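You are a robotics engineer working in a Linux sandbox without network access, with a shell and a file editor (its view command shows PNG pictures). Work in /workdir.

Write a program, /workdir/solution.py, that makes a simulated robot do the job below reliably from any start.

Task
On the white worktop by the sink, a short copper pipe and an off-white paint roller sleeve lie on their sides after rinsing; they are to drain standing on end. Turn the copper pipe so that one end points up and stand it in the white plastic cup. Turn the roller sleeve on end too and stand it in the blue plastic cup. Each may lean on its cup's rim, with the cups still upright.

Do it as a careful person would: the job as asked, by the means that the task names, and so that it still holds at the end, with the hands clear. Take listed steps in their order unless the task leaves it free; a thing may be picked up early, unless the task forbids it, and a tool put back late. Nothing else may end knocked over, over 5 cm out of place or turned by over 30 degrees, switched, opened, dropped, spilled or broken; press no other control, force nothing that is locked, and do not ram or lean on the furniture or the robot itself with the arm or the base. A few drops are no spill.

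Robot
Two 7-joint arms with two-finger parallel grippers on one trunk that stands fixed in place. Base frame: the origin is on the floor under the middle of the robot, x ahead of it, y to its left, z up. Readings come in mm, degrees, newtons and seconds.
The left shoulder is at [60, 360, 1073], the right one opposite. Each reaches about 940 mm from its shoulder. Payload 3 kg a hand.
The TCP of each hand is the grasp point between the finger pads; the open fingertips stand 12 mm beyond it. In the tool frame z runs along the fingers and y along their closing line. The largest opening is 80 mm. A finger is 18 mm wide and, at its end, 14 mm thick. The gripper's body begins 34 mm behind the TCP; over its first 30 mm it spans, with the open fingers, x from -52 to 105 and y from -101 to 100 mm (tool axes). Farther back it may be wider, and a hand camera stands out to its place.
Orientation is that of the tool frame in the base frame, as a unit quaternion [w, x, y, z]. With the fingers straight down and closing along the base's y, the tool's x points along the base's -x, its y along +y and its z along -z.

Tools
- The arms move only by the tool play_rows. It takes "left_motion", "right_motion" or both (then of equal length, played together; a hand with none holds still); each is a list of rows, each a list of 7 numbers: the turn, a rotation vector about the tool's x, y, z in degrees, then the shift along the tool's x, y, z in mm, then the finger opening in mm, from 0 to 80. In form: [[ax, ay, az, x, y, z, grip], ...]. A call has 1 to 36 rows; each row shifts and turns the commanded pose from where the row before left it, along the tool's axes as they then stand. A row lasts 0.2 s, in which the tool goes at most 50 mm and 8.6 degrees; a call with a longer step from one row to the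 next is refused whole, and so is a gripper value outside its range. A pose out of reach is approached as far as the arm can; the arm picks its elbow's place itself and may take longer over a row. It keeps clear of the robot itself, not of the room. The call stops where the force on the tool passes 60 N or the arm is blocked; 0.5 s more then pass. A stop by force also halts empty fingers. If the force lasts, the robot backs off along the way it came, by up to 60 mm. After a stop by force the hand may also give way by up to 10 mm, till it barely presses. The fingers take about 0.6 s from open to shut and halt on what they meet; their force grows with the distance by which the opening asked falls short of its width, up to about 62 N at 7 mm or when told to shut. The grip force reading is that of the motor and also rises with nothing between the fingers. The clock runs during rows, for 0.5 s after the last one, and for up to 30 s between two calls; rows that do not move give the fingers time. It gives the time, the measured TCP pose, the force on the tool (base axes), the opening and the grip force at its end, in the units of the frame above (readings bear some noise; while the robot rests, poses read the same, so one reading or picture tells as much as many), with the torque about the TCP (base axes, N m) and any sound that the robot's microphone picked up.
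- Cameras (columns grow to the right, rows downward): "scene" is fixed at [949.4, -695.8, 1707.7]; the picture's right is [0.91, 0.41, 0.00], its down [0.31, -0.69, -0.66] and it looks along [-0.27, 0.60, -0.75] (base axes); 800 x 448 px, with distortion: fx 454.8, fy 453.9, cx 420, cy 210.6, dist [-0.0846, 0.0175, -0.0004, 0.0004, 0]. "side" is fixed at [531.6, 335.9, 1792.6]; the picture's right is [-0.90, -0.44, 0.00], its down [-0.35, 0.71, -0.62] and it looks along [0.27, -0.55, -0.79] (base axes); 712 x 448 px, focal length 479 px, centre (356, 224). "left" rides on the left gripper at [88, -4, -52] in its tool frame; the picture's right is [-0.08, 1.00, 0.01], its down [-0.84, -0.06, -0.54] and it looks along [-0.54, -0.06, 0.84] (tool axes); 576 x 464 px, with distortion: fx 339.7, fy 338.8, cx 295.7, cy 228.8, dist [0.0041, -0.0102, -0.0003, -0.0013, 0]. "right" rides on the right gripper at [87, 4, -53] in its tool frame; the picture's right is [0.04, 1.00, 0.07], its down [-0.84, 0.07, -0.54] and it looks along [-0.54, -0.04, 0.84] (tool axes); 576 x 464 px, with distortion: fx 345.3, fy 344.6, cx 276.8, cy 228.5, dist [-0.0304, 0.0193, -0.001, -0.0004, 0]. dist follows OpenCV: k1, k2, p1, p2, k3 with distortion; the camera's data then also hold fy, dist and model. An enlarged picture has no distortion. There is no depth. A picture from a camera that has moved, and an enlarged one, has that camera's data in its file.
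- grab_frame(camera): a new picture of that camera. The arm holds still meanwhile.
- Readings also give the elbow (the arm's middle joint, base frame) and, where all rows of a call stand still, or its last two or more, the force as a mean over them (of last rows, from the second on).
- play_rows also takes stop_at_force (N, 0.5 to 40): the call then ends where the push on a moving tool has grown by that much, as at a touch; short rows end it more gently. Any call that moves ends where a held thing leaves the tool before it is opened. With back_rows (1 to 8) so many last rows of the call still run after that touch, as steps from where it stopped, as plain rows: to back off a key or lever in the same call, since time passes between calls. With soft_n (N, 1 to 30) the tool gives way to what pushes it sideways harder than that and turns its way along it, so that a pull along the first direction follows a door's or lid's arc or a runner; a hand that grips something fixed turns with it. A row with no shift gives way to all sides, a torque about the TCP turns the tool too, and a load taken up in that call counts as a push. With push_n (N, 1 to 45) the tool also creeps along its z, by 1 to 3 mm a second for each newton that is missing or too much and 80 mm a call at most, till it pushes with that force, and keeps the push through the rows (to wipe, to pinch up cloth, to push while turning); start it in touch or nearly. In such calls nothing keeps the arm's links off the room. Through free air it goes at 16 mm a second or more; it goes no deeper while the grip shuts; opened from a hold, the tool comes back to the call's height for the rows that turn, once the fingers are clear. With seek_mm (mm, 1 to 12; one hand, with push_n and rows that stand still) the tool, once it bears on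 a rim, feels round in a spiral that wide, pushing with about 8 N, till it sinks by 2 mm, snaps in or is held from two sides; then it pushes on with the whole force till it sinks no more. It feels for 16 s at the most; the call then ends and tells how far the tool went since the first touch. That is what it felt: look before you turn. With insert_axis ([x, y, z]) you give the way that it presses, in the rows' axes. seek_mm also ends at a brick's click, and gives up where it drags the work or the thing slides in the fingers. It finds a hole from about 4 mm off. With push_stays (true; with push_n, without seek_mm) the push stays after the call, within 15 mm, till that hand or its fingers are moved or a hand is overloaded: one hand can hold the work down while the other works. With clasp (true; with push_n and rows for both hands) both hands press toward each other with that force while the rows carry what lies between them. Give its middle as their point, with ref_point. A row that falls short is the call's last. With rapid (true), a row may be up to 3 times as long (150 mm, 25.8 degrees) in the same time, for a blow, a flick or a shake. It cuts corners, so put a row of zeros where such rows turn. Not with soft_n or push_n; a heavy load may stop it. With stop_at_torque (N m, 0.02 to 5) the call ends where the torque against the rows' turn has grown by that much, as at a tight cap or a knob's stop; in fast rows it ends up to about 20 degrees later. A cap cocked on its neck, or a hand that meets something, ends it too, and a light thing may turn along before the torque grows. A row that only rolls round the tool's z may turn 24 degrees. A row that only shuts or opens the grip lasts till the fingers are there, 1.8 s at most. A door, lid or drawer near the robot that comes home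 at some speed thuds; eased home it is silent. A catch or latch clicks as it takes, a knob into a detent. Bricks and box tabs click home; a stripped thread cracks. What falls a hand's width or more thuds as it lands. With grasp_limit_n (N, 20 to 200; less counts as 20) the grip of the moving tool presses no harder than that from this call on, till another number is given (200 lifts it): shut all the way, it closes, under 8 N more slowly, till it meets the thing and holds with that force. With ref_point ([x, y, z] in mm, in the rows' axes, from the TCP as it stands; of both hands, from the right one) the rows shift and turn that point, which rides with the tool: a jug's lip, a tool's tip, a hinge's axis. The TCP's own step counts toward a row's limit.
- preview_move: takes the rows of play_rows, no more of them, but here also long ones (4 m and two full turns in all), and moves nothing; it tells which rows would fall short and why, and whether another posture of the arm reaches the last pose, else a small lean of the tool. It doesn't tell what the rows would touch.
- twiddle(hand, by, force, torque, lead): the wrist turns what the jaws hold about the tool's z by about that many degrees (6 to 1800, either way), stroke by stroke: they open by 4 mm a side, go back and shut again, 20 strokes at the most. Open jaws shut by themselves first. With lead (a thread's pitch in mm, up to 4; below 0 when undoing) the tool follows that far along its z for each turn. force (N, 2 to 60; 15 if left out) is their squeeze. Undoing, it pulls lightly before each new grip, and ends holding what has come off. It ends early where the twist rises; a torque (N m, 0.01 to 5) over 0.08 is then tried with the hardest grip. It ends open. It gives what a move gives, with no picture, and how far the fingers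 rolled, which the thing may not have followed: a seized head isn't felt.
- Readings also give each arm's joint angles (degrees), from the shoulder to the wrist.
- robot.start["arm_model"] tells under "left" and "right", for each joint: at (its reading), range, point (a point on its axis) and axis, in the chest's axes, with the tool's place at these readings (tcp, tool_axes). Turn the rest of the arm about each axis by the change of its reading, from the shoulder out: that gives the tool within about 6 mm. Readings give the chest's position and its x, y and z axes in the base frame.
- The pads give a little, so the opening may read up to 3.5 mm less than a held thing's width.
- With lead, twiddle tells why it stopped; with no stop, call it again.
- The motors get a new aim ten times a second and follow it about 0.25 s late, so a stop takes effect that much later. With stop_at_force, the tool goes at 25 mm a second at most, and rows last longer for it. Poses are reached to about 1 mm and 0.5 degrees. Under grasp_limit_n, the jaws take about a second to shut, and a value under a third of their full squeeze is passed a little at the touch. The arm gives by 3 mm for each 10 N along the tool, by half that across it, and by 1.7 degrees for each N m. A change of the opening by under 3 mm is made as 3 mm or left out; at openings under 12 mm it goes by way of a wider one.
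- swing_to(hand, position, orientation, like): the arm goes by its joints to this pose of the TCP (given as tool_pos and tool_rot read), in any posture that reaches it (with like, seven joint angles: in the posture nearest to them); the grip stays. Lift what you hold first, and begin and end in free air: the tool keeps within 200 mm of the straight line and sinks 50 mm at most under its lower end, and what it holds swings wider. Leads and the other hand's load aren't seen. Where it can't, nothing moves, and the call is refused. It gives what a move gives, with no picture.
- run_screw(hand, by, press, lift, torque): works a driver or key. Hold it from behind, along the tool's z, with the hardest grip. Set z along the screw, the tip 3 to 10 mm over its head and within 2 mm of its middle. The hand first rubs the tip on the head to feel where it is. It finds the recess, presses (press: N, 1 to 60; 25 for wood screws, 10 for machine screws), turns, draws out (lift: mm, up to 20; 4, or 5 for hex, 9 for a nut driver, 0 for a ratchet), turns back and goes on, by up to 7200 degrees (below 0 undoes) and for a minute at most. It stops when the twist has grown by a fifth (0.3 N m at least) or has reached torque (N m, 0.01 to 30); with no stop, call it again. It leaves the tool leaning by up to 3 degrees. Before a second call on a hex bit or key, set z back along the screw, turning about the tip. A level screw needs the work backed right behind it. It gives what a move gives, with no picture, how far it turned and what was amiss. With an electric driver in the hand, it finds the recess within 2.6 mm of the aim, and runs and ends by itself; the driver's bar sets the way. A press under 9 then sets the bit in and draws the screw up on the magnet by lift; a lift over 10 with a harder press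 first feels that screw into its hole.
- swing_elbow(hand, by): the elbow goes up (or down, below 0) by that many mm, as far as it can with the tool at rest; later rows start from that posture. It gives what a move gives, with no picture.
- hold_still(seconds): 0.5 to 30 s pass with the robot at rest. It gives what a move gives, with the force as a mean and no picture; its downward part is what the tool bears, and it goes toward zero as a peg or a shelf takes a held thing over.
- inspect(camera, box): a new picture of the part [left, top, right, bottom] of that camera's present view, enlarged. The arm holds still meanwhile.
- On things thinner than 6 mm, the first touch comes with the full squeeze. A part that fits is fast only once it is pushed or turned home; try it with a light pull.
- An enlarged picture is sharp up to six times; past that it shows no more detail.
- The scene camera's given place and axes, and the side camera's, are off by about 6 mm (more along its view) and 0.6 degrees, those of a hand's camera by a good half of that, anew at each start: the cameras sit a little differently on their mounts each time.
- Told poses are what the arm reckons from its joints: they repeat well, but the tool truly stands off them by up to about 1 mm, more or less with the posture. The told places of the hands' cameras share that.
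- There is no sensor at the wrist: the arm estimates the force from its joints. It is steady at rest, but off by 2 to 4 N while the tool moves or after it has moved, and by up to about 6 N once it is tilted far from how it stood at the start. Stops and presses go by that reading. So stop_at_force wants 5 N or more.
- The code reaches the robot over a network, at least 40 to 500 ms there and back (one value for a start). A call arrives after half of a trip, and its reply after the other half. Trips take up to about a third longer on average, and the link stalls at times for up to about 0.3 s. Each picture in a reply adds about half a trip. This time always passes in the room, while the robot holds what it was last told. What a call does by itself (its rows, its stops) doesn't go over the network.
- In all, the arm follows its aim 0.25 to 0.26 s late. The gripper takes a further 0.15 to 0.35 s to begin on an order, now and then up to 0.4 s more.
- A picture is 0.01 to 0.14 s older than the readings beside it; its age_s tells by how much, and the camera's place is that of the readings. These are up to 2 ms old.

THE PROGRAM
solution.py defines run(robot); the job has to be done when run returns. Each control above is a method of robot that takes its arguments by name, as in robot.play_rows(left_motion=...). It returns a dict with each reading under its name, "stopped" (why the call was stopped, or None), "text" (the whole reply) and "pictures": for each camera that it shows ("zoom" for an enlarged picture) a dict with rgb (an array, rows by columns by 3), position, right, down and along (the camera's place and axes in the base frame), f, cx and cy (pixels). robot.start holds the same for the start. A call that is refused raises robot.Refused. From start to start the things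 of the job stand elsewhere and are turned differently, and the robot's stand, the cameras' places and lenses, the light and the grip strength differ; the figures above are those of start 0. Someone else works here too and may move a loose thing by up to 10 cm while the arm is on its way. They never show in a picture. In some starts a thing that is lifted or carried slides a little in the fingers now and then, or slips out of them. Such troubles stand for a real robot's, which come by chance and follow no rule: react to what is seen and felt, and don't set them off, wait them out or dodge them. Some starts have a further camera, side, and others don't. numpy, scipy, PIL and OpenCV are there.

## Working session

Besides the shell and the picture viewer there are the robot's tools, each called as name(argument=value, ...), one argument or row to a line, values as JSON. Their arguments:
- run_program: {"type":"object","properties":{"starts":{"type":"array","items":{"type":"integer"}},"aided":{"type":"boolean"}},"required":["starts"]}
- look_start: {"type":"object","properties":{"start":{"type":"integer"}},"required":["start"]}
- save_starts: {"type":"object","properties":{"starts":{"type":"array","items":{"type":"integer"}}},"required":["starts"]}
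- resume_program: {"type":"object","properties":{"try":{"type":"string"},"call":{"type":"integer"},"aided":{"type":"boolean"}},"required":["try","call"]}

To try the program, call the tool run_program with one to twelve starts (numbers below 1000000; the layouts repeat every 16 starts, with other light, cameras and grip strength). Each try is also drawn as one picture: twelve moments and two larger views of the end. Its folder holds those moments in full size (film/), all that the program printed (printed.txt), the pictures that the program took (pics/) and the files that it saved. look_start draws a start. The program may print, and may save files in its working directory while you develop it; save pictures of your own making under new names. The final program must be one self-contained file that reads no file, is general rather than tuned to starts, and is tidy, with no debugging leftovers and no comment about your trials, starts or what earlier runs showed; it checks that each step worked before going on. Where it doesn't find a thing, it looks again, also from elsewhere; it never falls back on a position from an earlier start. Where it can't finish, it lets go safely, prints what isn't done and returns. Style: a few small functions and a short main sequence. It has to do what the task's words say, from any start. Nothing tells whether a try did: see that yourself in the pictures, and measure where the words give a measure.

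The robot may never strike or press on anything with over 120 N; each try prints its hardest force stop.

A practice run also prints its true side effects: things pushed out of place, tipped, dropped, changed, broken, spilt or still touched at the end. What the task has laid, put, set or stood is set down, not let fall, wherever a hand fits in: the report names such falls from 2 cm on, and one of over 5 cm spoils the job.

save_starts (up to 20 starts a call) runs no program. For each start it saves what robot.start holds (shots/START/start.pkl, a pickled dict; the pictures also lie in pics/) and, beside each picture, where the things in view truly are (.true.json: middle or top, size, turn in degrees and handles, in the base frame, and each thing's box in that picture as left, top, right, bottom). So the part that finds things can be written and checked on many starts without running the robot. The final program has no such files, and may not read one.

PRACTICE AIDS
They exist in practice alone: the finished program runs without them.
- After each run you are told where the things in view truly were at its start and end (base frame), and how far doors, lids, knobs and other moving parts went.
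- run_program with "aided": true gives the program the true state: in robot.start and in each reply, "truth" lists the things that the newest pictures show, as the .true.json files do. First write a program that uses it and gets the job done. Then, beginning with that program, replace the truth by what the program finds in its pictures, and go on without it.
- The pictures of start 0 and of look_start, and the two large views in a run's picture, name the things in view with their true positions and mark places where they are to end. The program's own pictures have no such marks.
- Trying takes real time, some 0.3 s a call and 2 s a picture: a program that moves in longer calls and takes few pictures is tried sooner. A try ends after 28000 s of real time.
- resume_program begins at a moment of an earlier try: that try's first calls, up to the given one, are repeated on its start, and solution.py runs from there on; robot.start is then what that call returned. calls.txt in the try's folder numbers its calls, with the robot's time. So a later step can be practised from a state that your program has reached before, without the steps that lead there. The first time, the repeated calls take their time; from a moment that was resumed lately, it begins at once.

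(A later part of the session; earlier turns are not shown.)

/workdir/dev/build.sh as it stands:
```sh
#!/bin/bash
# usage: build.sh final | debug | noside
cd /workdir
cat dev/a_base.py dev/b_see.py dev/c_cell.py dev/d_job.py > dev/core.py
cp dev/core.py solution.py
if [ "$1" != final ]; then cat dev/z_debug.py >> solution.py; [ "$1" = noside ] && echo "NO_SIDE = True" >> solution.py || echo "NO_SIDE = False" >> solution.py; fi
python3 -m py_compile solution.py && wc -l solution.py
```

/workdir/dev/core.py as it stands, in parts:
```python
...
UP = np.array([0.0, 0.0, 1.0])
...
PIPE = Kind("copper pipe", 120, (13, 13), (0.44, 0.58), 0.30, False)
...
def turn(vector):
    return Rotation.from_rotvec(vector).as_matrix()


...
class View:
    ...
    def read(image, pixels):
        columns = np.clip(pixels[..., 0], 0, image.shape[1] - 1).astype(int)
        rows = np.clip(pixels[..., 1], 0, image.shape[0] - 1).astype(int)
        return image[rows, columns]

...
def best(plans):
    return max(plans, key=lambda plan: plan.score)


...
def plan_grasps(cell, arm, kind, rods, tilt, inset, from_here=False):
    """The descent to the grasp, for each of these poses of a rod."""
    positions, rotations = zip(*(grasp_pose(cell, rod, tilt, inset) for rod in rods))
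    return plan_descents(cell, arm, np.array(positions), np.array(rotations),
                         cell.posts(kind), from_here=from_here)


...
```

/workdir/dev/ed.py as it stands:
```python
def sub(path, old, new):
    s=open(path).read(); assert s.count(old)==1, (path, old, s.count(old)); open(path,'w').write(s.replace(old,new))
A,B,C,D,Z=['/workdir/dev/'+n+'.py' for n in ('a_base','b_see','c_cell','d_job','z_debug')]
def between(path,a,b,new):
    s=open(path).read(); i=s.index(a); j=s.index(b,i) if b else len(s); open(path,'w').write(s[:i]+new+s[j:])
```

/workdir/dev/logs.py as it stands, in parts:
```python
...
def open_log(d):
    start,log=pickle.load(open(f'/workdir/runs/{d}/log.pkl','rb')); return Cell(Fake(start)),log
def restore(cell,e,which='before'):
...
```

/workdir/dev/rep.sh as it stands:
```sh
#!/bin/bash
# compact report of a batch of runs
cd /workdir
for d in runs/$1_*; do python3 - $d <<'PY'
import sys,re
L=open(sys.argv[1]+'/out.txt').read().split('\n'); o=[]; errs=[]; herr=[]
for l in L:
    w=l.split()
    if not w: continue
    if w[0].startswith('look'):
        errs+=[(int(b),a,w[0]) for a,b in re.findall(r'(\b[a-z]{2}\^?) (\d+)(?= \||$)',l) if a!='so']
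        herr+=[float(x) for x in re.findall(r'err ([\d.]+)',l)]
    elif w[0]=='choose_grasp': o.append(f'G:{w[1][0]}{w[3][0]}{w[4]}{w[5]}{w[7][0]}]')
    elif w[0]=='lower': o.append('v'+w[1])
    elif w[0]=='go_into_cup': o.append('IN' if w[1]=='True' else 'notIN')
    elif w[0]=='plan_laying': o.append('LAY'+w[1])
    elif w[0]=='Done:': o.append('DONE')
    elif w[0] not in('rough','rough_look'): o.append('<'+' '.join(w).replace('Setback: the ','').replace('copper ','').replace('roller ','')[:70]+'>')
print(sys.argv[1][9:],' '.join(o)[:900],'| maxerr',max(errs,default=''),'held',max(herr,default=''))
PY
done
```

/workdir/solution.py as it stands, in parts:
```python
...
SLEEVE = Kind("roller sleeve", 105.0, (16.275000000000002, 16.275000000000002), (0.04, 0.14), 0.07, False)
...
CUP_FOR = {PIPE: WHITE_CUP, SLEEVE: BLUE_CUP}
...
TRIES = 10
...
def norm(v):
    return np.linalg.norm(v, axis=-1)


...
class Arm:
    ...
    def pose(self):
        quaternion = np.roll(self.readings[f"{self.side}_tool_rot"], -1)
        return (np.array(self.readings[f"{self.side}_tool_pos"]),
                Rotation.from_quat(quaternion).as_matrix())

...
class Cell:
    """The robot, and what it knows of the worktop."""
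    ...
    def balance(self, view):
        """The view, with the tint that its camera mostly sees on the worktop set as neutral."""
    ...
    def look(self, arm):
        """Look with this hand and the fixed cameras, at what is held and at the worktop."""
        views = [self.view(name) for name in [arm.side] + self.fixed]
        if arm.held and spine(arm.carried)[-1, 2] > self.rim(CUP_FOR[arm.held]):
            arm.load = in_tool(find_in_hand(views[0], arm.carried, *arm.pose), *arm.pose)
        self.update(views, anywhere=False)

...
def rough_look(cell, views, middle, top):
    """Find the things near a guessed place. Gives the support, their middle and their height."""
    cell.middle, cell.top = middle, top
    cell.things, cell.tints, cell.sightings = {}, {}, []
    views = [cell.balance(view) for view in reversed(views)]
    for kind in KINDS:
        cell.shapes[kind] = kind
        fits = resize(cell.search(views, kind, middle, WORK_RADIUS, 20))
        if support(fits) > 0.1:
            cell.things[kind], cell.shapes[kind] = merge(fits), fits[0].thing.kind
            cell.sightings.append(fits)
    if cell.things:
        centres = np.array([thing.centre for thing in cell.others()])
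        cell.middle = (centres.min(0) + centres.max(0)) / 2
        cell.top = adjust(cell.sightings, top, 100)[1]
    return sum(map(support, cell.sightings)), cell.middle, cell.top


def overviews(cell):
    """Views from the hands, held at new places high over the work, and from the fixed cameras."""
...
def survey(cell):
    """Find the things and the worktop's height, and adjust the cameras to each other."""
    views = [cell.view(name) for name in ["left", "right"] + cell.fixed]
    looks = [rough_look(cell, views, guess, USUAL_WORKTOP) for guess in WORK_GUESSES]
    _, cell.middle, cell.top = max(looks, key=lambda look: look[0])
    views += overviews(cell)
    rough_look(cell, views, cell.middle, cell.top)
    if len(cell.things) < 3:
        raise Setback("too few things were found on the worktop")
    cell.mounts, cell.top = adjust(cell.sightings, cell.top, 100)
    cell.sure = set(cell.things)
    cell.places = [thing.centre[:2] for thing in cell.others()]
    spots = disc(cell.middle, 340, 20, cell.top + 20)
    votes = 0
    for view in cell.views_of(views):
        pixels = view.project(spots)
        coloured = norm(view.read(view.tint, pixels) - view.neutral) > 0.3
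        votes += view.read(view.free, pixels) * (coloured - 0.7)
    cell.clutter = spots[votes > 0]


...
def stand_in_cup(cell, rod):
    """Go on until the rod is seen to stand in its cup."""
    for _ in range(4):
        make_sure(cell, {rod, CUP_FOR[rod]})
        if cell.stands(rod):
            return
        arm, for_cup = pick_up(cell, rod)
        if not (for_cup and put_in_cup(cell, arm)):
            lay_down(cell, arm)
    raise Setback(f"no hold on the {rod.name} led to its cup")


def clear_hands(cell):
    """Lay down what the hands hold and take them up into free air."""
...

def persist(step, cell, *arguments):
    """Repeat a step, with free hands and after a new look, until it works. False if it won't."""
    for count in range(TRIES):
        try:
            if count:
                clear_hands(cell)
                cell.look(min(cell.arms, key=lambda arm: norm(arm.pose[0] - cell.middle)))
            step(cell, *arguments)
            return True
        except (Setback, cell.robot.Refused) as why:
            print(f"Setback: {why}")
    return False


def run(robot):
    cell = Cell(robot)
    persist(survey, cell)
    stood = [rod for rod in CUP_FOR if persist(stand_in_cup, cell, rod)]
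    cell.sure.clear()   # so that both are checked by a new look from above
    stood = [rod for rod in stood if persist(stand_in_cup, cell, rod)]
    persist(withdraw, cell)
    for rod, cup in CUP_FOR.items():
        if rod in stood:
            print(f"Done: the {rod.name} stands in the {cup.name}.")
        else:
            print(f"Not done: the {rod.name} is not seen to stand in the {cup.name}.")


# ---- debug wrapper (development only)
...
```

```bash
cd /workdir && bash dev/rep.sh 020; grep -h "rough_look" runs/020_*/out.txt | awk 'NR%4==0'; grep -l "slipped" runs/0*/out.txt; grep -h -B3 -A2 "slipped" runs/01[4-7]*/out.txt | cut -c1-200
```

```text
start1 G:cl24[40,T] <pipe has moved> G:cr25[40,T] v-2.1 <FAULT drop [ 720.3 -177.3 1124.7] [ 0.8 -0.6 -0.2]> <TEXT heard: thud> <pipe slipped out of the fingers> G:cl27[40,T] v-2.1 v-1.0 IN G:rl25[40,T] v-1.9 <FAULT drop [ 772.9 107.3 1109.7] [ 0.1 0.8 -0.6]> <TEXT heard: thud, thud> <sleeve slipped out of the fingers> G:rl7[30,T] v-2.0 v-1.0 IN DONE DONE <cpu 120> | maxerr (8, 'ro^', 'look26') held 3.0
start10 G:cr23[35,T] v-2.8 <FAULT drop [ 834.8 -174.2 1115.9] [ 0.1 -0.8 -0.6]> <TEXT heard: thud> <pipe slipped out of the fingers> <Setback: no hand can get at the pipe> <Setback: no hand can get at the pipe> <Setback: no hand can get at the pipe> <Setback: no hand can get at the pipe> <Setback: no hand can get at the pipe> <Setback: no hand can get at the pipe> <Setback: no hand can get at the pipe> <Setback: no hand can get at the pipe> <Setback: no hand can get at the pipe> G:rl14[30,T] v-1.6 <FAULT drop [ 666.4 88.1 1129.1] [-0.7 -0.7 -0.1]> <TEXT heard: thud, thud> <sleeve slipped out of the fingers> G:rl20[15,F] v-2.1 LAY35 v0.1 G:rl16[35,T] v-1.9 v-0.2 IN <Not done: the pipe is not seen to stand in the white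 cup.> DONE <cpu 134> | maxerr (4, 'ro', 'look1') held 2.3
start13 G:cr28[40,T] v-4.0 <FAULT drop [ 774.7 -254.9 1110.8] [-0.7 0.1 -0.7]> <TEXT heard: thud> <pipe slipped out of the fingers> G:cr17[40,T] v-1.5 v-1.0 IN G:rl24[40,T] v-1.9 <FAULT drop [ 717.4 1. 1111.9] [ 0.5 0.7 -0.5]> <TEXT heard: thud> <sleeve slipped out of the fingers> G:rl17[40,T] v-1.9 v1.6 IN DONE DONE <cpu 115> | maxerr (7, 'wh', 'look22') held 3.8
start15 G:cr28[40,T] <pipe has moved> G:cr28[40,T] v-4.4 <pipe slipped out of the fingers> G:cr28[40,T] v-1.8 <FAULT drop [ 874.3 -256.2 1128.2] [ 0.9 -0.5 -0. ]> <TEXT heard: thud> <pipe slipped out of the fingers> <Setback: no hand can get at the pipe> <Setback: no hand can get at the pipe> <Setback: no hand can get at the pipe> <Setback: no hand can get at the pipe> <Setback: no hand can get at the pipe> <Setback: no hand can get at the pipe> <Setback: no hand can get at the pipe> G:rr25[40,T] v-1.9 <FAULT drop [ 775. -8.5 1129.2] [ 1. 0.1 -0. ]> <TEXT heard: thud> <sleeve slipped out of the fingers> G:rr25[40,T] v-2.5 LAY47 v4.9 G:rr28[40,T] v-1.7 LAY47 v3.2 G:rr28[40,T] v-1.9 v1.0 IN <Not done: the pipe is not seen to stand in the white cup.> DONE <cpu 144> | maxerr (5, 'co', 'look38') held 19.7
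start6 G:cr20[35,T] v-2.4 <FAULT drop [ 496.7 -485.3 1101. ] [-0.7 -0. -0.7]> <TEXT heard: thud> <pipe slipped out of the fingers> G:cr24[40,T] v-2.2 v-0.5 IN G:rr23[40,T] v-2.1 <FAULT drop [ 644.8 -418.6 1112. ] [ 0.5 -0.8 -0.3]> <TEXT heard: thud> <sleeve slipped out of the fingers> G:rr26[40,T] v-2.2 v0.6 IN DONE DONE <cpu 83> | maxerr (4, 'ro', 'look18') held 4.3
start8 G:cr25[40,T] <pipe has moved> G:cr25[40,T] v-1.8 <FAULT drop [ 671.1 -98.7 1117.1] [-0.5 -0.7 -0.5]> <TEXT heard: thud> <pipe slipped out of the fingers> G:cr26[40,T] v-2.3 v2.7 IN G:rl24[40,T] v-1.9 <FAULT drop [ 759.4 143. 1162.4] [ 0.5 0.7 -0.5]> <TEXT heard: thud, thud> <sleeve slipped out of the fingers> G:rl17[30,T] v-2.1 v0.2 IN DONE DONE <cpu 132> | maxerr (6, 'ro^', 'look26') held 5.2
  rough_look top 0.9 [0.95, 0.96, 0.95, 0.95, 0.96] (36s)
  rough_look top 0.7 [0.93, 0.99, 0.95, 0.95, 0.95] (43s)
  rough_look top 1.8 [0.93, 0.99, 0.96, 0.95, 0.96] (40s)
  rough_look top 2.4 [0.95, 0.97, 0.97, 0.96, 0.96] (39s)
  rough_look top 0.4 [0.96, 0.96, 0.96, 0.96, 0.97] (21s)
  rough_look top -0.2 [0.95, 0.99, 0.96, 0.96, 0.97] (40s)
runs/014_start20/out.txt
runs/014_start22/out.txt
runs/015_start23/out.txt
runs/015_start28/out.txt
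runs/017_start300005/out.txt
runs/017_start31/out.txt
runs/017_start35/out.txt
runs/020_start1/out.txt
runs/020_start10/out.txt
runs/020_start13/out.txt
runs/020_start15/out.txt
runs/020_start6/out.txt
runs/020_start8/out.txt
   look3 81.1 bl 1 | wh 1 | so 1 | co 2 | ro 1
   look4 84.3 bl 0 | wh 1 | so 1 | co 3 | ro 1
  lower -6.4 top 4.4 (0s)
Setback: the copper pipe slipped out of the fingers
   look5 101.6 bl 0 | wh 1 | so 1 | ro 1 | co 2
  choose_grasp copper pipe right 26 [40, 25, True] [ -3.  14.  15. 107.  38.  72.  63.] (3s)
--
   look19 204.9 bl 0 | wh 1 | so 1 | ro 370 | co 1
   look20 208.2 bl 0 | wh 1 | so 1 | ro 369 | co 1
  lower -2.1 top 0.2 (0s)
Setback: the copper pipe slipped out of the fingers
   look21 225.4 bl 0 | wh 1 | so 1 | ro 374 | co 1
  choose_grasp copper pipe right 26 [40, 25, True] [ 28.  27.   2.  89. -44.  71. -72.] (2s)
--
   look48 421.2 bl 0 | wh 1 | so 1 | ro 361 | co 1
   look49 424.5 bl 0 | wh 1 | so 1 | ro 382 | co 1
  lower -2.0 top 0.2 (0s)
Setback: the copper pipe slipped out of the fingers
   look50 441.5 bl 0 | wh 1 | so 1 | ro 372 | co 1
  choose_grasp copper pipe right 26 [40, 25, True] [ 31.  21.   6.  99. -47.  65. -73.] (2s)
--
   look86 694.1 bl 0 | wh 1 | so 1 | ro 375 | co 1
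   look87 697.4 bl 0 | wh 1 | so 1 | ro 368 | co 1
  lower -2.0 top 0.1 (0s)
Setback: the copper pipe slipped out of the fingers
   look88 713.7 bl 0 | wh 1 | so 1 | ro 371 | co 1
  choose_grasp copper pipe right 27 [40, 25, True] [ 23.  38.   3.  71. -38.  89. -62.] (2s)
   look89 720.8 bl 0 | wh 1 | so 0 | ro 366 | co 1
   look90 723.9 bl 0 | wh 1 | so 1 | ro 380 | co 1
  lower -2.2 top 0.2 (0s)
Setback: the copper pipe slipped out of the fingers
   look91 740.5 bl 0 | wh 1 | so 1 | ro 373 | co 1
  choose_grasp copper pipe right 26 [40, 25, True] [ 14.  22.  19.  95. -39.  90. -47.] (2s)
--
   look119 941.0 bl 0 | wh 1 | so 1 | ro 361 | co 1
  lower -1.8 top 0.1 (0s)
   look120 955.9 bl 0 | wh 1 | so 1 | ro 361 | held (25,25) 40deg sq1.05 err 2.3 tilt 0/135
Setback: the copper pipe slipped out of the fingers
  choose_grasp roller sleeve right 25 [40, 13, True] [ 34.  -2.  21. 125. -21.  91. -30.] (2s)
   look121 965.1 bl 1 | wh 0 | so 1 | ro 2 | co 1
--
   look3 54.8 bl 2 | wh 2 | so 3 | co 4 | ro 2
   look4 57.1 bl 1 | wh 2 | so 3 | co 3 | ro 2
  lower -5.9 top 4.3 (0s)
Setback: the copper pipe slipped out of the fingers
   look5 71.4 bl 2 | wh 2 | so 3 | ro 1 | co 2
  choose_grasp copper pipe right 27 [40, 25, True] [  7.  -2. -10. 127. -14.  93. -17.] (2s)
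--
   look0 68.5 bl 1 | so 4 | wh 1 | co 2 | ro 1
   look1 71.4 bl 2 | so 4 | wh 1 | co 2 | ro 1
  lower -3.6 top 1.6 (0s)
Setback: the copper pipe slipped out of the fingers
   look2 88.7 bl 1 | so 4 | wh 1 | ro 2
   look3 104.7 bl 1 | so 2 | wh 0 | ro 1 | co 1
--
   look3 81.3 bl 1 | so 2 | wh 2 | co 1 | ro 2
   look4 84.2 bl 1 | so 2 | wh 1 | co 1 | ro 1
  lower -3.2 top 2.4 (0s)
Setback: the copper pipe slipped out of the fingers
   look5 102.1 bl 1 | so 2 | wh 1 | ro 2
   look6 119.8 bl 1 | so 2 | wh 2 | ro 1 | co 2
--
   look7 132.2 bl 1 | so 2 | wh 1 | ro 2 | co 1
   look8 135.2 bl 1 | so 2 | wh 2 | ro 1 | co 1
  lower -2.1 top 1.2 (0s)
Setback: the copper pipe slipped out of the fingers
   look9 152.2 bl 1 | so 2 | wh 1 | ro 2
   look10 176.4 bl 1 | so 2 | wh 2 | ro 2 | co 2
--
   look0 80.5 bl 2 | so 3 | wh 3 | co 1 | ro 1
   look1 84.5 bl 2 | so 3 | wh 3 | co 1 | ro 1
  lower -2.0 top 0.9 (0s)
Setback: the copper pipe slipped out of the fingers
   look2 101.0 bl 3 | so 3 | wh 3 | ro 1
   look3 115.3 bl 1 | so 1 | wh 1 | ro 1 | co 1
--
   look3 97.0 bl 1 | so 2 | wh 2 | co 1 | ro 2
   look4 100.0 bl 1 | so 2 | wh 1 | co 1 | ro 2
  lower -4.0 top 2.0 (0s)
Setback: the copper pipe slipped out of the fingers
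   look5 117.1 bl 1 | so 2 | wh 1 | ro 2
   look6 132.8 bl 1 | so 1 | wh 1 | ro 1 | co 1
--
   look7 145.1 bl 1 | so 2 | wh 1 | ro 2 | co 1
   look8 148.3 bl 2 | so 1 | wh 0 | ro 2 | co 1
  lower -2.0 top 0.0 (0s)
Setback: the copper pipe slipped out of the fingers
   look9 164.7 bl 1 | so 2 | wh 1 | ro 2
   look10 186.4 bl 1 | so 1 | wh 1 | ro 1 | co 0
--
   look0 72.2 bl 1 | so 806,-448 | wh 2 | co 1 | ro 2
   look1 75.5 bl 1 | so 806,-448 | wh 2 | co 1 | ro 3
  lower -2.4 top 0.4 (0s)
Setback: the copper pipe slipped out of the fingers
   look2 91.4 bl 1 | so 806,-448 | wh 2 | ro 2
   look3 96.4 bl 2 | so 805,-448 | wh 3 | ro 2 | co 2
--
   look4 105.1 bl 1 | so 806,-448 | wh 2 | ro 2 | co 0
   look5 108.3 bl 1 | so 806,-448 | wh 2 | ro 2 | co 0
  lower -2.1 top 0.0 (0s)
Setback: the copper pipe slipped out of the fingers
   look6 123.7 bl 1 | so 806,-449 | wh 2 | ro 2
   look7 130.9 bl 2 | so 805,-448 | wh 2 | ro 2 | co 2
```

```bash
cd /workdir && cat dev/t10.py; cat > dev/t17.py <<'E'
exec(open('/workdir/dev/logs.py').read())
def skewed(rod,inset,skew):
    axis=turn(np.radians(skew)*UP)@rod.axis
    return rod._replace(centre=rod.centre+(rod.kind.length/2-inset)*(axis-rod.axis),axis=axis)
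for run in ('020_start10','020_start15'):
    cell,log=open_log(run); restore(cell,log[-1],'after'); rod=cell.things[PIPE]; print(run,rod.centre,rod.axis)
    ends=[rod,rod._replace(axis=-rod.axis)]
    for arm in cell.arms:
      for inset in (13,60):
        for sk in (0,20,30,45):
            print(arm.side,inset,sk,[round(max(-99,best(plan_grasps(cell,arm,PIPE,[skewed(r,inset,s) for r in ends for s in (-sk,sk)],tilt,inset)).score)) for tilt in (0,15,30,40,50,60)])
E
python3 dev/t17.py; sed -n '/FAULT drop \[ 775/,$p' runs/020_start15/out.txt | cut -c1-160 | head -32
```

```text
exec(open('/workdir/dev/t9.py').read())
for s in map(int,sys.argv[1:]):
  for k in (PIPE,SLEEVE):
    cell=setup(s,None,False); t0=cell.things[k]; o=[]
    if k is SLEEVE: cell.things[PIPE]=Thing(PIPE,cell.things[WHITE_CUP].centre+29*UP,UP)
    for h in range(0,360,45):
        t=t0._replace(centre=t0.centre+85*level(np.radians(h))); cell.things[k]=t
        gap=min(norm(spine(t)[:,:2]-p[:2]).min()-p[2]-k.radii[0] for p in cell.posts(k))
        if gap<3: o.append('   .'); continue
        try: g,tilt,inset,fc=choose_grasp(cell,k); o.append(('%4.0f' if fc else 'L%3.0f')%g.score)
        except Setback: o.append('X%3.0f'%gap)
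    print(s,k.name[0],t0.centre[:2],'%4.0f'%np.degrees(np.arctan2(t0.axis[1],t0.axis[0])),' '.join(o),flush=True)
020_start10 [951.8  -50.14 928.24] [0.35 0.94 0.  ]
left 13 0 [-99, -99, -99, -99, -99, -99]
left 13 20 [-99, -99, -99, -99, -99, -99]
left 13 30 [-99, -99, -99, -99, -99, -99]
left 13 45 [-99, -99, -99, -99, -99, -99]
left 60 0 [-99, -99, -99, -99, -99, -99]
left 60 20 [-99, -99, -99, -99, -99, -99]
left 60 30 [-99, -99, -99, -99, -99, -99]
left 60 45 [-99, -99, -99, -99, -99, -99]
right 13 0 [-99, -99, -99, -99, -99, -99]
right 13 20 [-99, -99, -99, -99, -99, -64]
right 13 30 [-99, -99, -99, -99, -99, -67]
right 13 45 [-99, -99, -99, -67, -62, -60]
right 60 0 [-99, -99, -99, -99, -99, -99]
right 60 20 [-99, -99, -99, -99, -99, -99]
right 60 30 [-99, -99, -99, -99, -99, -99]
right 60 45 [-99, -99, -99, -99, -99, -99]
020_start15 [ 897.56 -178.86  925.35] [-0.12  0.99  0.  ]
left 13 0 [-99, -99, -99, -99, -99, -99]
left 13 20 [-99, -99, -99, -99, -99, -99]
left 13 30 [-99, -99, -99, -99, -99, -99]
left 13 45 [-99, -99, -99, -99, -99, -99]
left 60 0 [-99, -99, -99, -99, -99, -99]
left 60 20 [-99, -99, -99, -99, -99, -99]
left 60 30 [-99, -99, -99, -99, -99, -99]
left 60 45 [-99, -99, -99, -99, -99, -99]
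right 13 0 [-99, -99, -99, -99, -99, -99]
right 13 20 [-99, -99, -99, -99, -99, -99]
right 13 30 [-99, -99, -99, -53, -52, -54]
right 13 45 [-99, -99, -64, -52, -50, -51]
right 60 0 [-99, -99, -99, -99, -99, -99]
right 60 20 [-99, -99, -99, -99, -99, -92]
right 60 30 [-99, -99, -99, -23, -51, -84]
right 60 45 [-99, -99, -99, -34, -42, -43]
FAULT drop [ 775.    -8.5 1129.2] [ 1.   0.1 -0. ]
  TEXT heard: thud
Setback: the roller sleeve slipped out of the fingers
   look21 242.1 bl 2 | so 3 | wh 2 | co 2
   look22 265.0 bl 2 | so 3 | wh 2 | co 2 | ro 1
  choose_grasp roller sleeve right 25 [40, 13, True] [ 17.  37.  26.  81. -62.  58. -90.] (2s)
   look23 280.4 bl 3 | so 4 | wh 2 | co 2 | ro 4
   look24 283.6 bl 2 | so 4 | wh 3 | co 2 | ro 4
  lower -2.5 top 0.3 (0s)
   look25 298.8 bl 2 | so 4 | wh 2 | co 2 | held (15,36) 60deg sq0.68 err 2.9 tilt 20/131
  plan_laying 47 [717.  -18.9 928.7] (2s)
  lower 4.9 top -0.1 (0s)
   look26 320.4 bl 2 | so 4 | wh 2 | co 1 | ro 2
  choose_grasp roller sleeve right 28 [40, 13, True] [  18.   23.   10.  108.   -4.    9. -181.] (2s)
   look27 325.9 bl 1 | so 4 | wh 2 | co 1 | ro 3
   look28 329.1 bl 2 | so 5 | wh 2 | co 2 | ro 4
  lower -1.7 top -0.1 (0s)
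   look29 344.4 bl 1 | so 4 | wh 2 | co 1 | held (6,23) 77deg sq0.71 err 19.7 tilt 38/129
  plan_laying 47 [700.5 -11.1 929. ] (2s)
  lower 3.2 top 0.2 (0s)
   look30 365.1 bl 2 | so 3 | wh 2 | co 1 | ro?^ 21
   look31 388.6 bl 2 | so 3 | wh 2 | co 2 | ro 1
  choose_grasp roller sleeve right 28 [40, 13, True] [  23.   22.    6.  110.   -5.    8. -177.] (2s)
   look32 405.6 bl 1 | so 4 | wh 2 | co 1 | ro 2
   look33 408.8 bl 2 | so 5 | wh 2 | co 1 | ro 3
  lower -1.9 top 0.2 (0s)
   look34 423.0 bl 1 | so 4 | wh 2 | co 2 | held (28,25) 40deg sq0.69 err 2.8 tilt 0/135
   look35 433.2 bl 2 | so 5 | wh 2 | co? 2 | held (28,25) 40deg sq0.69 err 1.8 tilt 89/91
   look36 438.5 bl 2 | so 5 | wh 3 | co? 2 | held (28,25) 40deg sq0.69 err 1.8 tilt 90/90
   look37 444.0 bl 2 | so 5 | wh 2 | co? 2 | held (28,25) 40deg sq0.69 err 1.4 tilt 90/90
  lower 1.0 top 0.2 (0s)
  go_into_cup True score 29 [27. 47. -9. 63. 13. 21. -7.] (3s)
```

```bash
cd /workdir && python3 - <<'E'
exec(open('dev/ed.py').read())
sub(D,'[cell.balance(view) for view in reversed(views)]','[cell.balance(view) for view in views]')
sub(D,'    views += overviews(cell)\n','    views = overviews(cell) + views\n')
between(D,'def persist',None,'''def persist(step, cell, *arguments):
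    """Repeat a step, with free hands and after a new look, until it works. False if it won't."""
    for count in range(TRIES):
        try:
            if count:
                clear_hands(cell)
                cell.look(min(cell.arms, key=lambda arm: norm(arm.pose[0] - cell.middle)))
            step(cell, *arguments)
            return True
        except (Setback, cell.robot.Refused) as why:
            print(f"Setback: {why}")
    return False


def run(robot):
    cell, stood = Cell(robot), []
    if persist(survey, cell):
        stood = [rod for rod in (PIPE, SLEEVE) if persist(stand_in_cup, cell, rod)]
        cell.sure.clear()   # so that both are checked by a new look from above
        stood = [rod for rod in stood if persist(stand_in_cup, cell, rod)]
    if not persist(withdraw, cell):
        print("Not done: the arms are not back at rest.")
    for rod, cup in CUP_FOR.items():
        if rod in stood:
            print(f"Done: the {rod.name} stands in the {cup.name}.")
        else:
            print(f"Not done: the {rod.name} is not seen to stand in the {cup.name}.")
''')
sub(D,'''    """Go on until the rod is seen to stand in its cup."""
    for _ in range(4):
''','''    """Go on until the rod is seen to stand in its cup."""
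    clear_hands(cell)
    for _ in range(4):
''')
E
bash dev/build.sh final; awk 'length>100' solution.py; python3 -m pyflakes solution.py 2>&1 | head; grep -n -i "truth\|debug\|start [0-9]\|trial" solution.py; md5sum solution.py; python3 -c "print([n%16 for n in (1616,2417,3218,4019,5620,6421,7222,8023)])"
```

```text
1014 solution.py
python3.13: No module named pyflakes
527974e1d604eb9b225c0493c50340cd  solution.py
[0, 1, 2, 3, 4, 5, 6, 7]
```

run_program(
  starts=[1616,2417,3218,4019,5620,6421,7222,8023],
)

```text
start 1616: the program ran to its end; ended at 225 s after 131 calls; force stops 0; side effects: none; picture: runs/021_start1616/film.png
truly, at the start (base frame, mm): copper ferrule pipe middle [774.0, -121.0, 926.0], turned -96.0 degrees; white mixing cup middle [975.0, -325.0, 948.0], turned -171.0 degrees; mini roller sleeve middle [677.0, 48.0, 928.0], turned -26.0 degrees; blue mixing cup middle [883.0, 19.0, 948.0], turned -109.0 degrees; open soap paste tin middle [796.0, 136.0, 928.0], turned 148.0 degrees; copper hide glue kettle middle [657.0, 462.0, 893.0], turned 104.0 degrees
truly, at the end (base frame, mm): copper ferrule pipe middle [975.0, -325.0, 977.0], turned 158.0 degrees; white mixing cup middle [975.0, -325.0, 948.0], turned -171.0 degrees; mini roller sleeve middle [885.0, 20.0, 967.0], turned -130.0 degrees; blue mixing cup middle [883.0, 19.0, 948.0], turned -109.0 degrees; green nest box roof middle [303.0, -840.0, 1120.0], turned to -0.0 degrees (shut 0.0, open 100.0); red toy tipper lorry rear axle middle [330.0, -844.0, 1292.0], turned to -0.0 degrees (shut 0.0, open 360.0); copper hide glue kettle middle [657.0, 462.0, 893.0], turned 104.0 degrees; red toy tipper lorry tipping bed middle [311.0, -843.0, 1313.0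], turned to -0.0 degrees (shut 0.0, open 50.0); red toy tipper lorry middle [283.0, -841.0, 1316.0], turned 176.0 degrees; green nest box middle [303.0, -837.0, 1033.0], turned 175.0 degrees; measuring jug middle [705.0, 642.0, 917.0], turned -111.0 degrees
truly, parts that move: green nest box roof turns from 0 (shut) to 100 (open) degrees: -0 at the start, -0 to -0 on the way, -0 at the end; red toy tipper lorry front axle turns from 0 (shut) to 360 (open) degrees: -0 at the start, -0 to -0 on the way, -0 at the end; tap spout turns from 0 (shut) to 60 (open) degrees: 0 at the start, 0 to 0 on the way, 0 at the end; red toy tipper lorry rear axle turns from 0 (shut) to 360 (open) degrees: -0 at the start, -0 to -0 on the way, -0 at the end; red toy tipper lorry tipping bed turns from 0 (shut) to 50 (open) degrees: -0 at the start, -0 to -0 on the way, -0 at the end; hide glue heater switch turns from 0 (shut) to 90 (open) degrees: 0 at the start, 0 to 0 on the way, 0 at the end; brush sink cupboard door turns from 0 (shut) to 94 (open) degrees: 0 at the start, 0 to 0 on the way, 0 at the end
Setback: the copper pipe has moved
Done: the copper pipe stands in the white cup.
Done: the roller sleeve stands in the blue cup.

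start 2417: the program ran to its end; ended at 197 s after 113 calls; force stops 0; side effects: none; picture: runs/021_start2417/film.png
truly, at the start (base frame, mm): copper ferrule pipe middle [644.0, -129.0, 926.0], turned -5.0 degrees; white mixing cup middle [769.0, -118.0, 949.0], turned 1.0 degrees; mini roller sleeve middle [650.0, 146.0, 929.0], turned 49.0 degrees; blue mixing cup middle [914.0, 37.0, 949.0], turned 32.0 degrees
truly, at the end (base frame, mm): copper ferrule pipe middle [770.0, -117.0, 977.0], turned 152.0 degrees; white mixing cup middle [768.0, -117.0, 949.0], turned 1.0 degrees; mini roller sleeve middle [917.0, 34.0, 967.0], turned -144.0 degrees; blue mixing cup middle [913.0, 37.0, 949.0], turned 32.0 degrees; copper hide glue kettle middle [627.0, 448.0, 894.0], turned 103.0 degrees; green nest box roof middle [266.0, -841.0, 1120.0], turned to -0.0 degrees (shut 0.0, open 100.0); measuring jug middle [688.0, 601.0, 918.0], turned -54.0 degrees; green nest box middle [266.0, -838.0, 1033.0], turned 174.0 degrees
truly, parts that move: green nest box roof turns from 0 (shut) to 100 (open) degrees: -0 at the start, -0 to -0 on the way, -0 at the end; hide glue heater switch turns from 0 (shut) to 90 (open) degrees: 0 at the start, 0 to 0 on the way, 0 at the end
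Done: the copper pipe stands in the white cup.
Done: the roller sleeve stands in the blue cup.

start 3218: the program ran to its end; ended at 315 s after 169 calls; force stops 0; side effects: none; picture: runs/021_start3218/film.png
truly, at the start (base frame, mm): copper ferrule pipe middle [685.0, -84.0, 925.0], turned -160.0 degrees; white mixing cup middle [950.0, -98.0, 947.0], turned -132.0 degrees; mini roller sleeve middle [745.0, 160.0, 928.0], turned 180.0 degrees; blue mixing cup middle [697.0, 10.0, 947.0], turned 61.0 degrees
truly, at the end (base frame, mm): copper ferrule pipe middle [950.0, -98.0, 976.0], turned -125.0 degrees; white mixing cup middle [950.0, -98.0, 947.0], turned -132.0 degrees; mini roller sleeve middle [697.0, 11.0, 966.0], turned 156.0 degrees; blue mixing cup middle [697.0, 10.0, 947.0], turned 61.0 degrees; green nest box roof middle [361.0, -765.0, 1119.0], turned to -0.0 degrees (shut 0.0, open 100.0); red toy tipper lorry rear axle middle [389.0, -767.0, 1291.0], turned to -0.0 degrees (shut 0.0, open 360.0); red toy tipper lorry middle [341.0, -767.0, 1315.0], turned 179.0 degrees; green nest box middle [362.0, -762.0, 1032.0], turned 178.0 degrees; red nest box roof middle [182.0, -764.0, 1119.0], turned to -0.0 degrees (shut 0.0, open 100.0); copper hide glue kettle middle [628.0, 545.0, 892.0], turned 108.0 degrees; red nest box middle [182.0, -762.0, 1032.0], turned 177.0 degrees; blue toy tipper lorry middle [141.0, -767.0, 1315.0], turned -180.0 degrees; blue toy tipper lorry front axle middle [93.0, -767.0, 1291.0], turned to -0.0 degrees (shut 0.0, open 360.0)
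truly, parts that move: green nest box roof turns from 0 (shut) to 100 (open) degrees: -0 at the start, -0 to -0 on the way, -0 at the end; red toy tipper lorry rear axle turns from 0 (shut) to 360 (open) degrees: -0 at the start, -0 to -0 on the way, -0 at the end; red toy tipper lorry tipping bed turns from 0 (shut) to 50 (open) degrees: -0 at the start, -0 to -0 on the way, -0 at the end; tap spout turns from 0 (shut) to 60 (open) degrees: 0 at the start, 0 to 0 on the way, 0 at the end; red toy tipper lorry front axle turns from 0 (shut) to 360 (open) degrees: -0 at the start, -0 to -0 on the way, -0 at the end; red nest box roof turns from 0 (shut) to 100 (open) degrees: -0 at the start, -0 to -0 on the way, -0 at the end; blue toy tipper lorry rear axle turns from 0 (shut) to 360 (open) degrees: -0 at the start, -0 to -0 on the way, -0 at the end; blue toy tipper lorry front axle turns from 0 (shut) to 360 (open) degrees: -0 at the start, -0 to -0 on the way, -0 at the end
Setback: the copper pipe has moved
Setback: the copper pipe slipped out of the fingers
Done: the copper pipe stands in the white cup.
Done: the roller sleeve stands in the blue cup.

start 4019: the program ran to its end; ended at 208 s after 105 calls; force stops 0; side effects: none; picture: runs/021_start4019/film.png
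truly, at the start (base frame, mm): copper ferrule pipe middle [388.0, -600.0, 914.0], turned 178.0 degrees; white mixing cup middle [569.0, -878.0, 936.0], turned -172.0 degrees; mini roller sleeve middle [648.0, -375.0, 917.0], turned 51.0 degrees; blue mixing cup middle [476.0, -695.0, 936.0], turned -109.0 degrees
truly, at the end (base frame, mm): copper ferrule pipe middle [568.0, -876.0, 965.0], turned 170.0 degrees; white mixing cup middle [569.0, -878.0, 936.0], turned -172.0 degrees; mini roller sleeve middle [475.0, -696.0, 955.0], turned -116.0 degrees; blue mixing cup middle [477.0, -694.0, 936.0], turned -108.0 degrees
truly, parts that move: tap spout turns from 0 (shut) to 60 (open) degrees: 0 at the start, 0 to 0 on the way, 0 at the end; hide glue heater switch turns from 0 (shut) to 90 (open) degrees: 0 at the start, 0 to 0 on the way, 0 at the end
Done: the copper pipe stands in the white cup.
Done: the roller sleeve stands in the blue cup.

start 5620: the program ran to its end; ended at 216 s after 127 calls; force stops 0; side effects: none; picture: runs/021_start5620/film.png
truly, at the start (base frame, mm): copper ferrule pipe middle [668.0, -174.0, 931.0], turned 113.0 degrees; white mixing cup middle [842.0, -255.0, 953.0], turned 61.0 degrees; mini roller sleeve middle [693.0, 14.0, 934.0], turned 102.0 degrees; blue mixing cup middle [847.0, -26.0, 953.0], turned 72.0 degrees; open soap paste tin middle [798.0, 176.0, 933.0], turned -150.0 degrees
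truly, at the end (base frame, mm): copper ferrule pipe middle [842.0, -255.0, 982.0], turned -163.0 degrees; white mixing cup middle [842.0, -255.0, 953.0], turned 61.0 degrees; mini roller sleeve middle [847.0, -30.0, 972.0], turned -130.0 degrees; blue mixing cup middle [846.0, -26.0, 953.0], turned 72.0 degrees; green nest box roof middle [302.0, -800.0, 1125.0], turned to -0.0 degrees (shut 0.0, open 100.0); green nest box middle [302.0, -798.0, 1038.0], turned 174.0 degrees; copper hide glue kettle middle [647.0, 491.0, 898.0], turned 106.0 degrees; red nest box roof middle [123.0, -789.0, 1125.0], turned to -0.0 degrees (shut 0.0, open 100.0)
truly, parts that move: green nest box roof turns from 0 (shut) to 100 (open) degrees: -0 at the start, -0 to -0 on the way, -0 at the end; tap spout turns from 0 (shut) to 60 (open) degrees: 0 at the start, 0 to 0 on the way, 0 at the end; red toy tipper lorry rear axle turns from 0 (shut) to 360 (open) degrees: -0 at the start, -0 to -0 on the way, -0 at the end; red toy tipper lorry tipping bed turns from 0 (shut) to 50 (open) degrees: -0 at the start, -0 to -0 on the way, -0 at the end; red toy tipper lorry front axle turns from 0 (shut) to 360 (open) degrees: -0 at the start, -0 to -0 on the way, -0 at the end; red nest box roof turns from 0 (shut) to 100 (open) degrees: -0 at the start, -0 to -0 on the way, -0 at the end; blue toy tipper lorry rear axle turns from 0 (shut) to 360 (open) degrees: -0 at the start, -0 to -0 on the way, -0 at the end; hide glue heater switch turns from 0 (shut) to 90 (open) degrees: 0 at the start, 0 to 0 on the way, 0 at the end
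Setback: the copper pipe has moved
Done: the copper pipe stands in the white cup.
Done: the roller sleeve stands in the blue cup.

start 6421: the program ran to its end; ended at 231 s after 125 calls; force stops 0; side effects: none; picture: runs/021_start6421/film.png
truly, at the start (base frame, mm): copper ferrule pipe middle [790.0, -242.0, 931.0], turned 116.0 degrees; white mixing cup middle [859.0, -61.0, 954.0], turned 179.0 degrees; mini roller sleeve middle [673.0, 5.0, 934.0], turned -4.0 degrees; blue mixing cup middle [900.0, 30.0, 954.0], turned -98.0 degrees; open soap paste tin middle [782.0, 96.0, 933.0], turned 116.0 degrees
truly, at the end (base frame, mm): copper ferrule pipe middle [860.0, -61.0, 982.0], turned 5.0 degrees; white mixing cup middle [860.0, -61.0, 954.0], turned 179.0 degrees; mini roller sleeve middle [897.0, 34.0, 972.0], turned -132.0 degrees; blue mixing cup middle [900.0, 30.0, 954.0], turned -98.0 degrees; measuring jug middle [620.0, 572.0, 923.0], turned -56.0 degrees; copper hide glue kettle middle [642.0, 420.0, 899.0], turned 107.0 degrees; green nest box roof middle [248.0, -854.0, 1125.0], turned to -0.0 degrees (shut 0.0, open 100.0); red toy tipper lorry rear axle middle [275.0, -860.0, 1298.0], turned to -0.0 degrees (shut 0.0, open 360.0); red toy tipper lorry tipping bed middle [256.0, -858.0, 1318.0], turned to -0.0 degrees (shut 0.0, open 50.0); red toy tipper lorry middle [227.0, -855.0, 1321.0], turned 174.0 degrees
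truly, parts that move: green nest box roof turns from 0 (shut) to 100 (open) degrees: -0 at the start, -0 to -0 on the way, -0 at the end; red toy tipper lorry rear axle turns from 0 (shut) to 360 (open) degrees: -0 at the start, -0 to -0 on the way, -0 at the end; red toy tipper lorry tipping bed turns from 0 (shut) to 50 (open) degrees: -0 at the start, -0 to -0 on the way, -0 at the end; hide glue heater switch turns from 0 (shut) to 90 (open) degrees: 0 at the start, 0 to 0 on the way, 0 at the end
Setback: the copper pipe has moved
Done: the copper pipe stands in the white cup.
Done: the roller sleeve stands in the blue cup.

start 7222: the program ran to its end; ended at 183 s after 106 calls; force stops 0; side effects: none; picture: runs/021_start7222/film.png
truly, at the start (base frame, mm): copper ferrule pipe middle [440.0, -485.0, 914.0], turned -168.0 degrees; white mixing cup middle [612.0, -486.0, 936.0], turned 124.0 degrees; mini roller sleeve middle [570.0, -348.0, 917.0], turned 153.0 degrees; blue mixing cup middle [799.0, -506.0, 936.0], turned 119.0 degrees
truly, at the end (base frame, mm): copper ferrule pipe middle [613.0, -486.0, 965.0], turned -62.0 degrees; white mixing cup middle [611.0, -485.0, 936.0], turned 124.0 degrees; mini roller sleeve middle [801.0, -505.0, 955.0], turned -130.0 degrees; blue mixing cup middle [800.0, -505.0, 936.0], turned 119.0 degrees; open soap paste tin middle [695.0, -414.0, 916.0], turned 113.0 degrees
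truly, parts that move: brush sink cupboard door turns from 0 (shut) to 94 (open) degrees: 0 at the start, 0 to 0 on the way, 0 at the end; hide glue heater switch turns from 0 (shut) to 90 (open) degrees: 0 at the start, 0 to 0 on the way, 0 at the end
Done: the copper pipe stands in the white cup.
Done: the roller sleeve stands in the blue cup.

start 8023: the program ran to its end; ended at 212 s after 115 calls; force stops 0; side effects: none; picture: runs/021_start8023/film.png
truly, at the start (base frame, mm): copper ferrule pipe middle [683.0, -3.0, 927.0], turned -147.0 degrees; white mixing cup middle [936.0, -94.0, 949.0], turned -56.0 degrees; mini roller sleeve middle [672.0, 113.0, 930.0], turned -57.0 degrees; blue mixing cup middle [907.0, 295.0, 949.0], turned 94.0 degrees; open soap paste tin middle [791.0, 251.0, 929.0], turned 174.0 degrees; copper hide glue kettle middle [582.0, 542.0, 894.0], turned 118.0 degrees; hide glue heater switch middle [695.0, 556.0, 892.0], turned to 0.0 degrees (shut 0.0, open 90.0)
truly, at the end (base frame, mm): copper ferrule pipe middle [936.0, -93.0, 978.0], turned -25.0 degrees; white mixing cup middle [936.0, -94.0, 949.0], turned -56.0 degrees; mini roller sleeve middle [908.0, 294.0, 968.0], turned -78.0 degrees; blue mixing cup middle [907.0, 295.0, 949.0], turned 94.0 degrees; green nest box roof middle [435.0, -786.0, 1121.0], turned to -0.0 degrees (shut 0.0, open 100.0); copper hide glue kettle middle [582.0, 542.0, 894.0], turned 118.0 degrees; green nest box middle [434.0, -783.0, 1034.0], turned -176.0 degrees; measuring jug middle [601.0, 688.0, 919.0], turned -72.0 degrees; hide glue heater switch middle [695.0, 556.0, 892.0], turned to 0.0 degrees (shut 0.0, open 90.0)
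truly, parts that move: hide glue heater switch turns from 0 (shut) to 90 (open) degrees: 0 at the start, 0 to 0 on the way, 0 at the end; green nest box roof turns from 0 (shut) to 100 (open) degrees: -0 at the start, -0 to -0 on the way, -0 at the end; red nest box roof turns from 0 (shut) to 100 (open) degrees: 14.1 at the start, 14.1 to 14.1 on the way, 14.1 at the end; tap spout turns from 0 (shut) to 60 (open) degrees: 0 at the start, 0 to 0 on the way, 0 at the end
Done: the copper pipe stands in the white cup.
Done: the roller sleeve stands in the blue cup.
```

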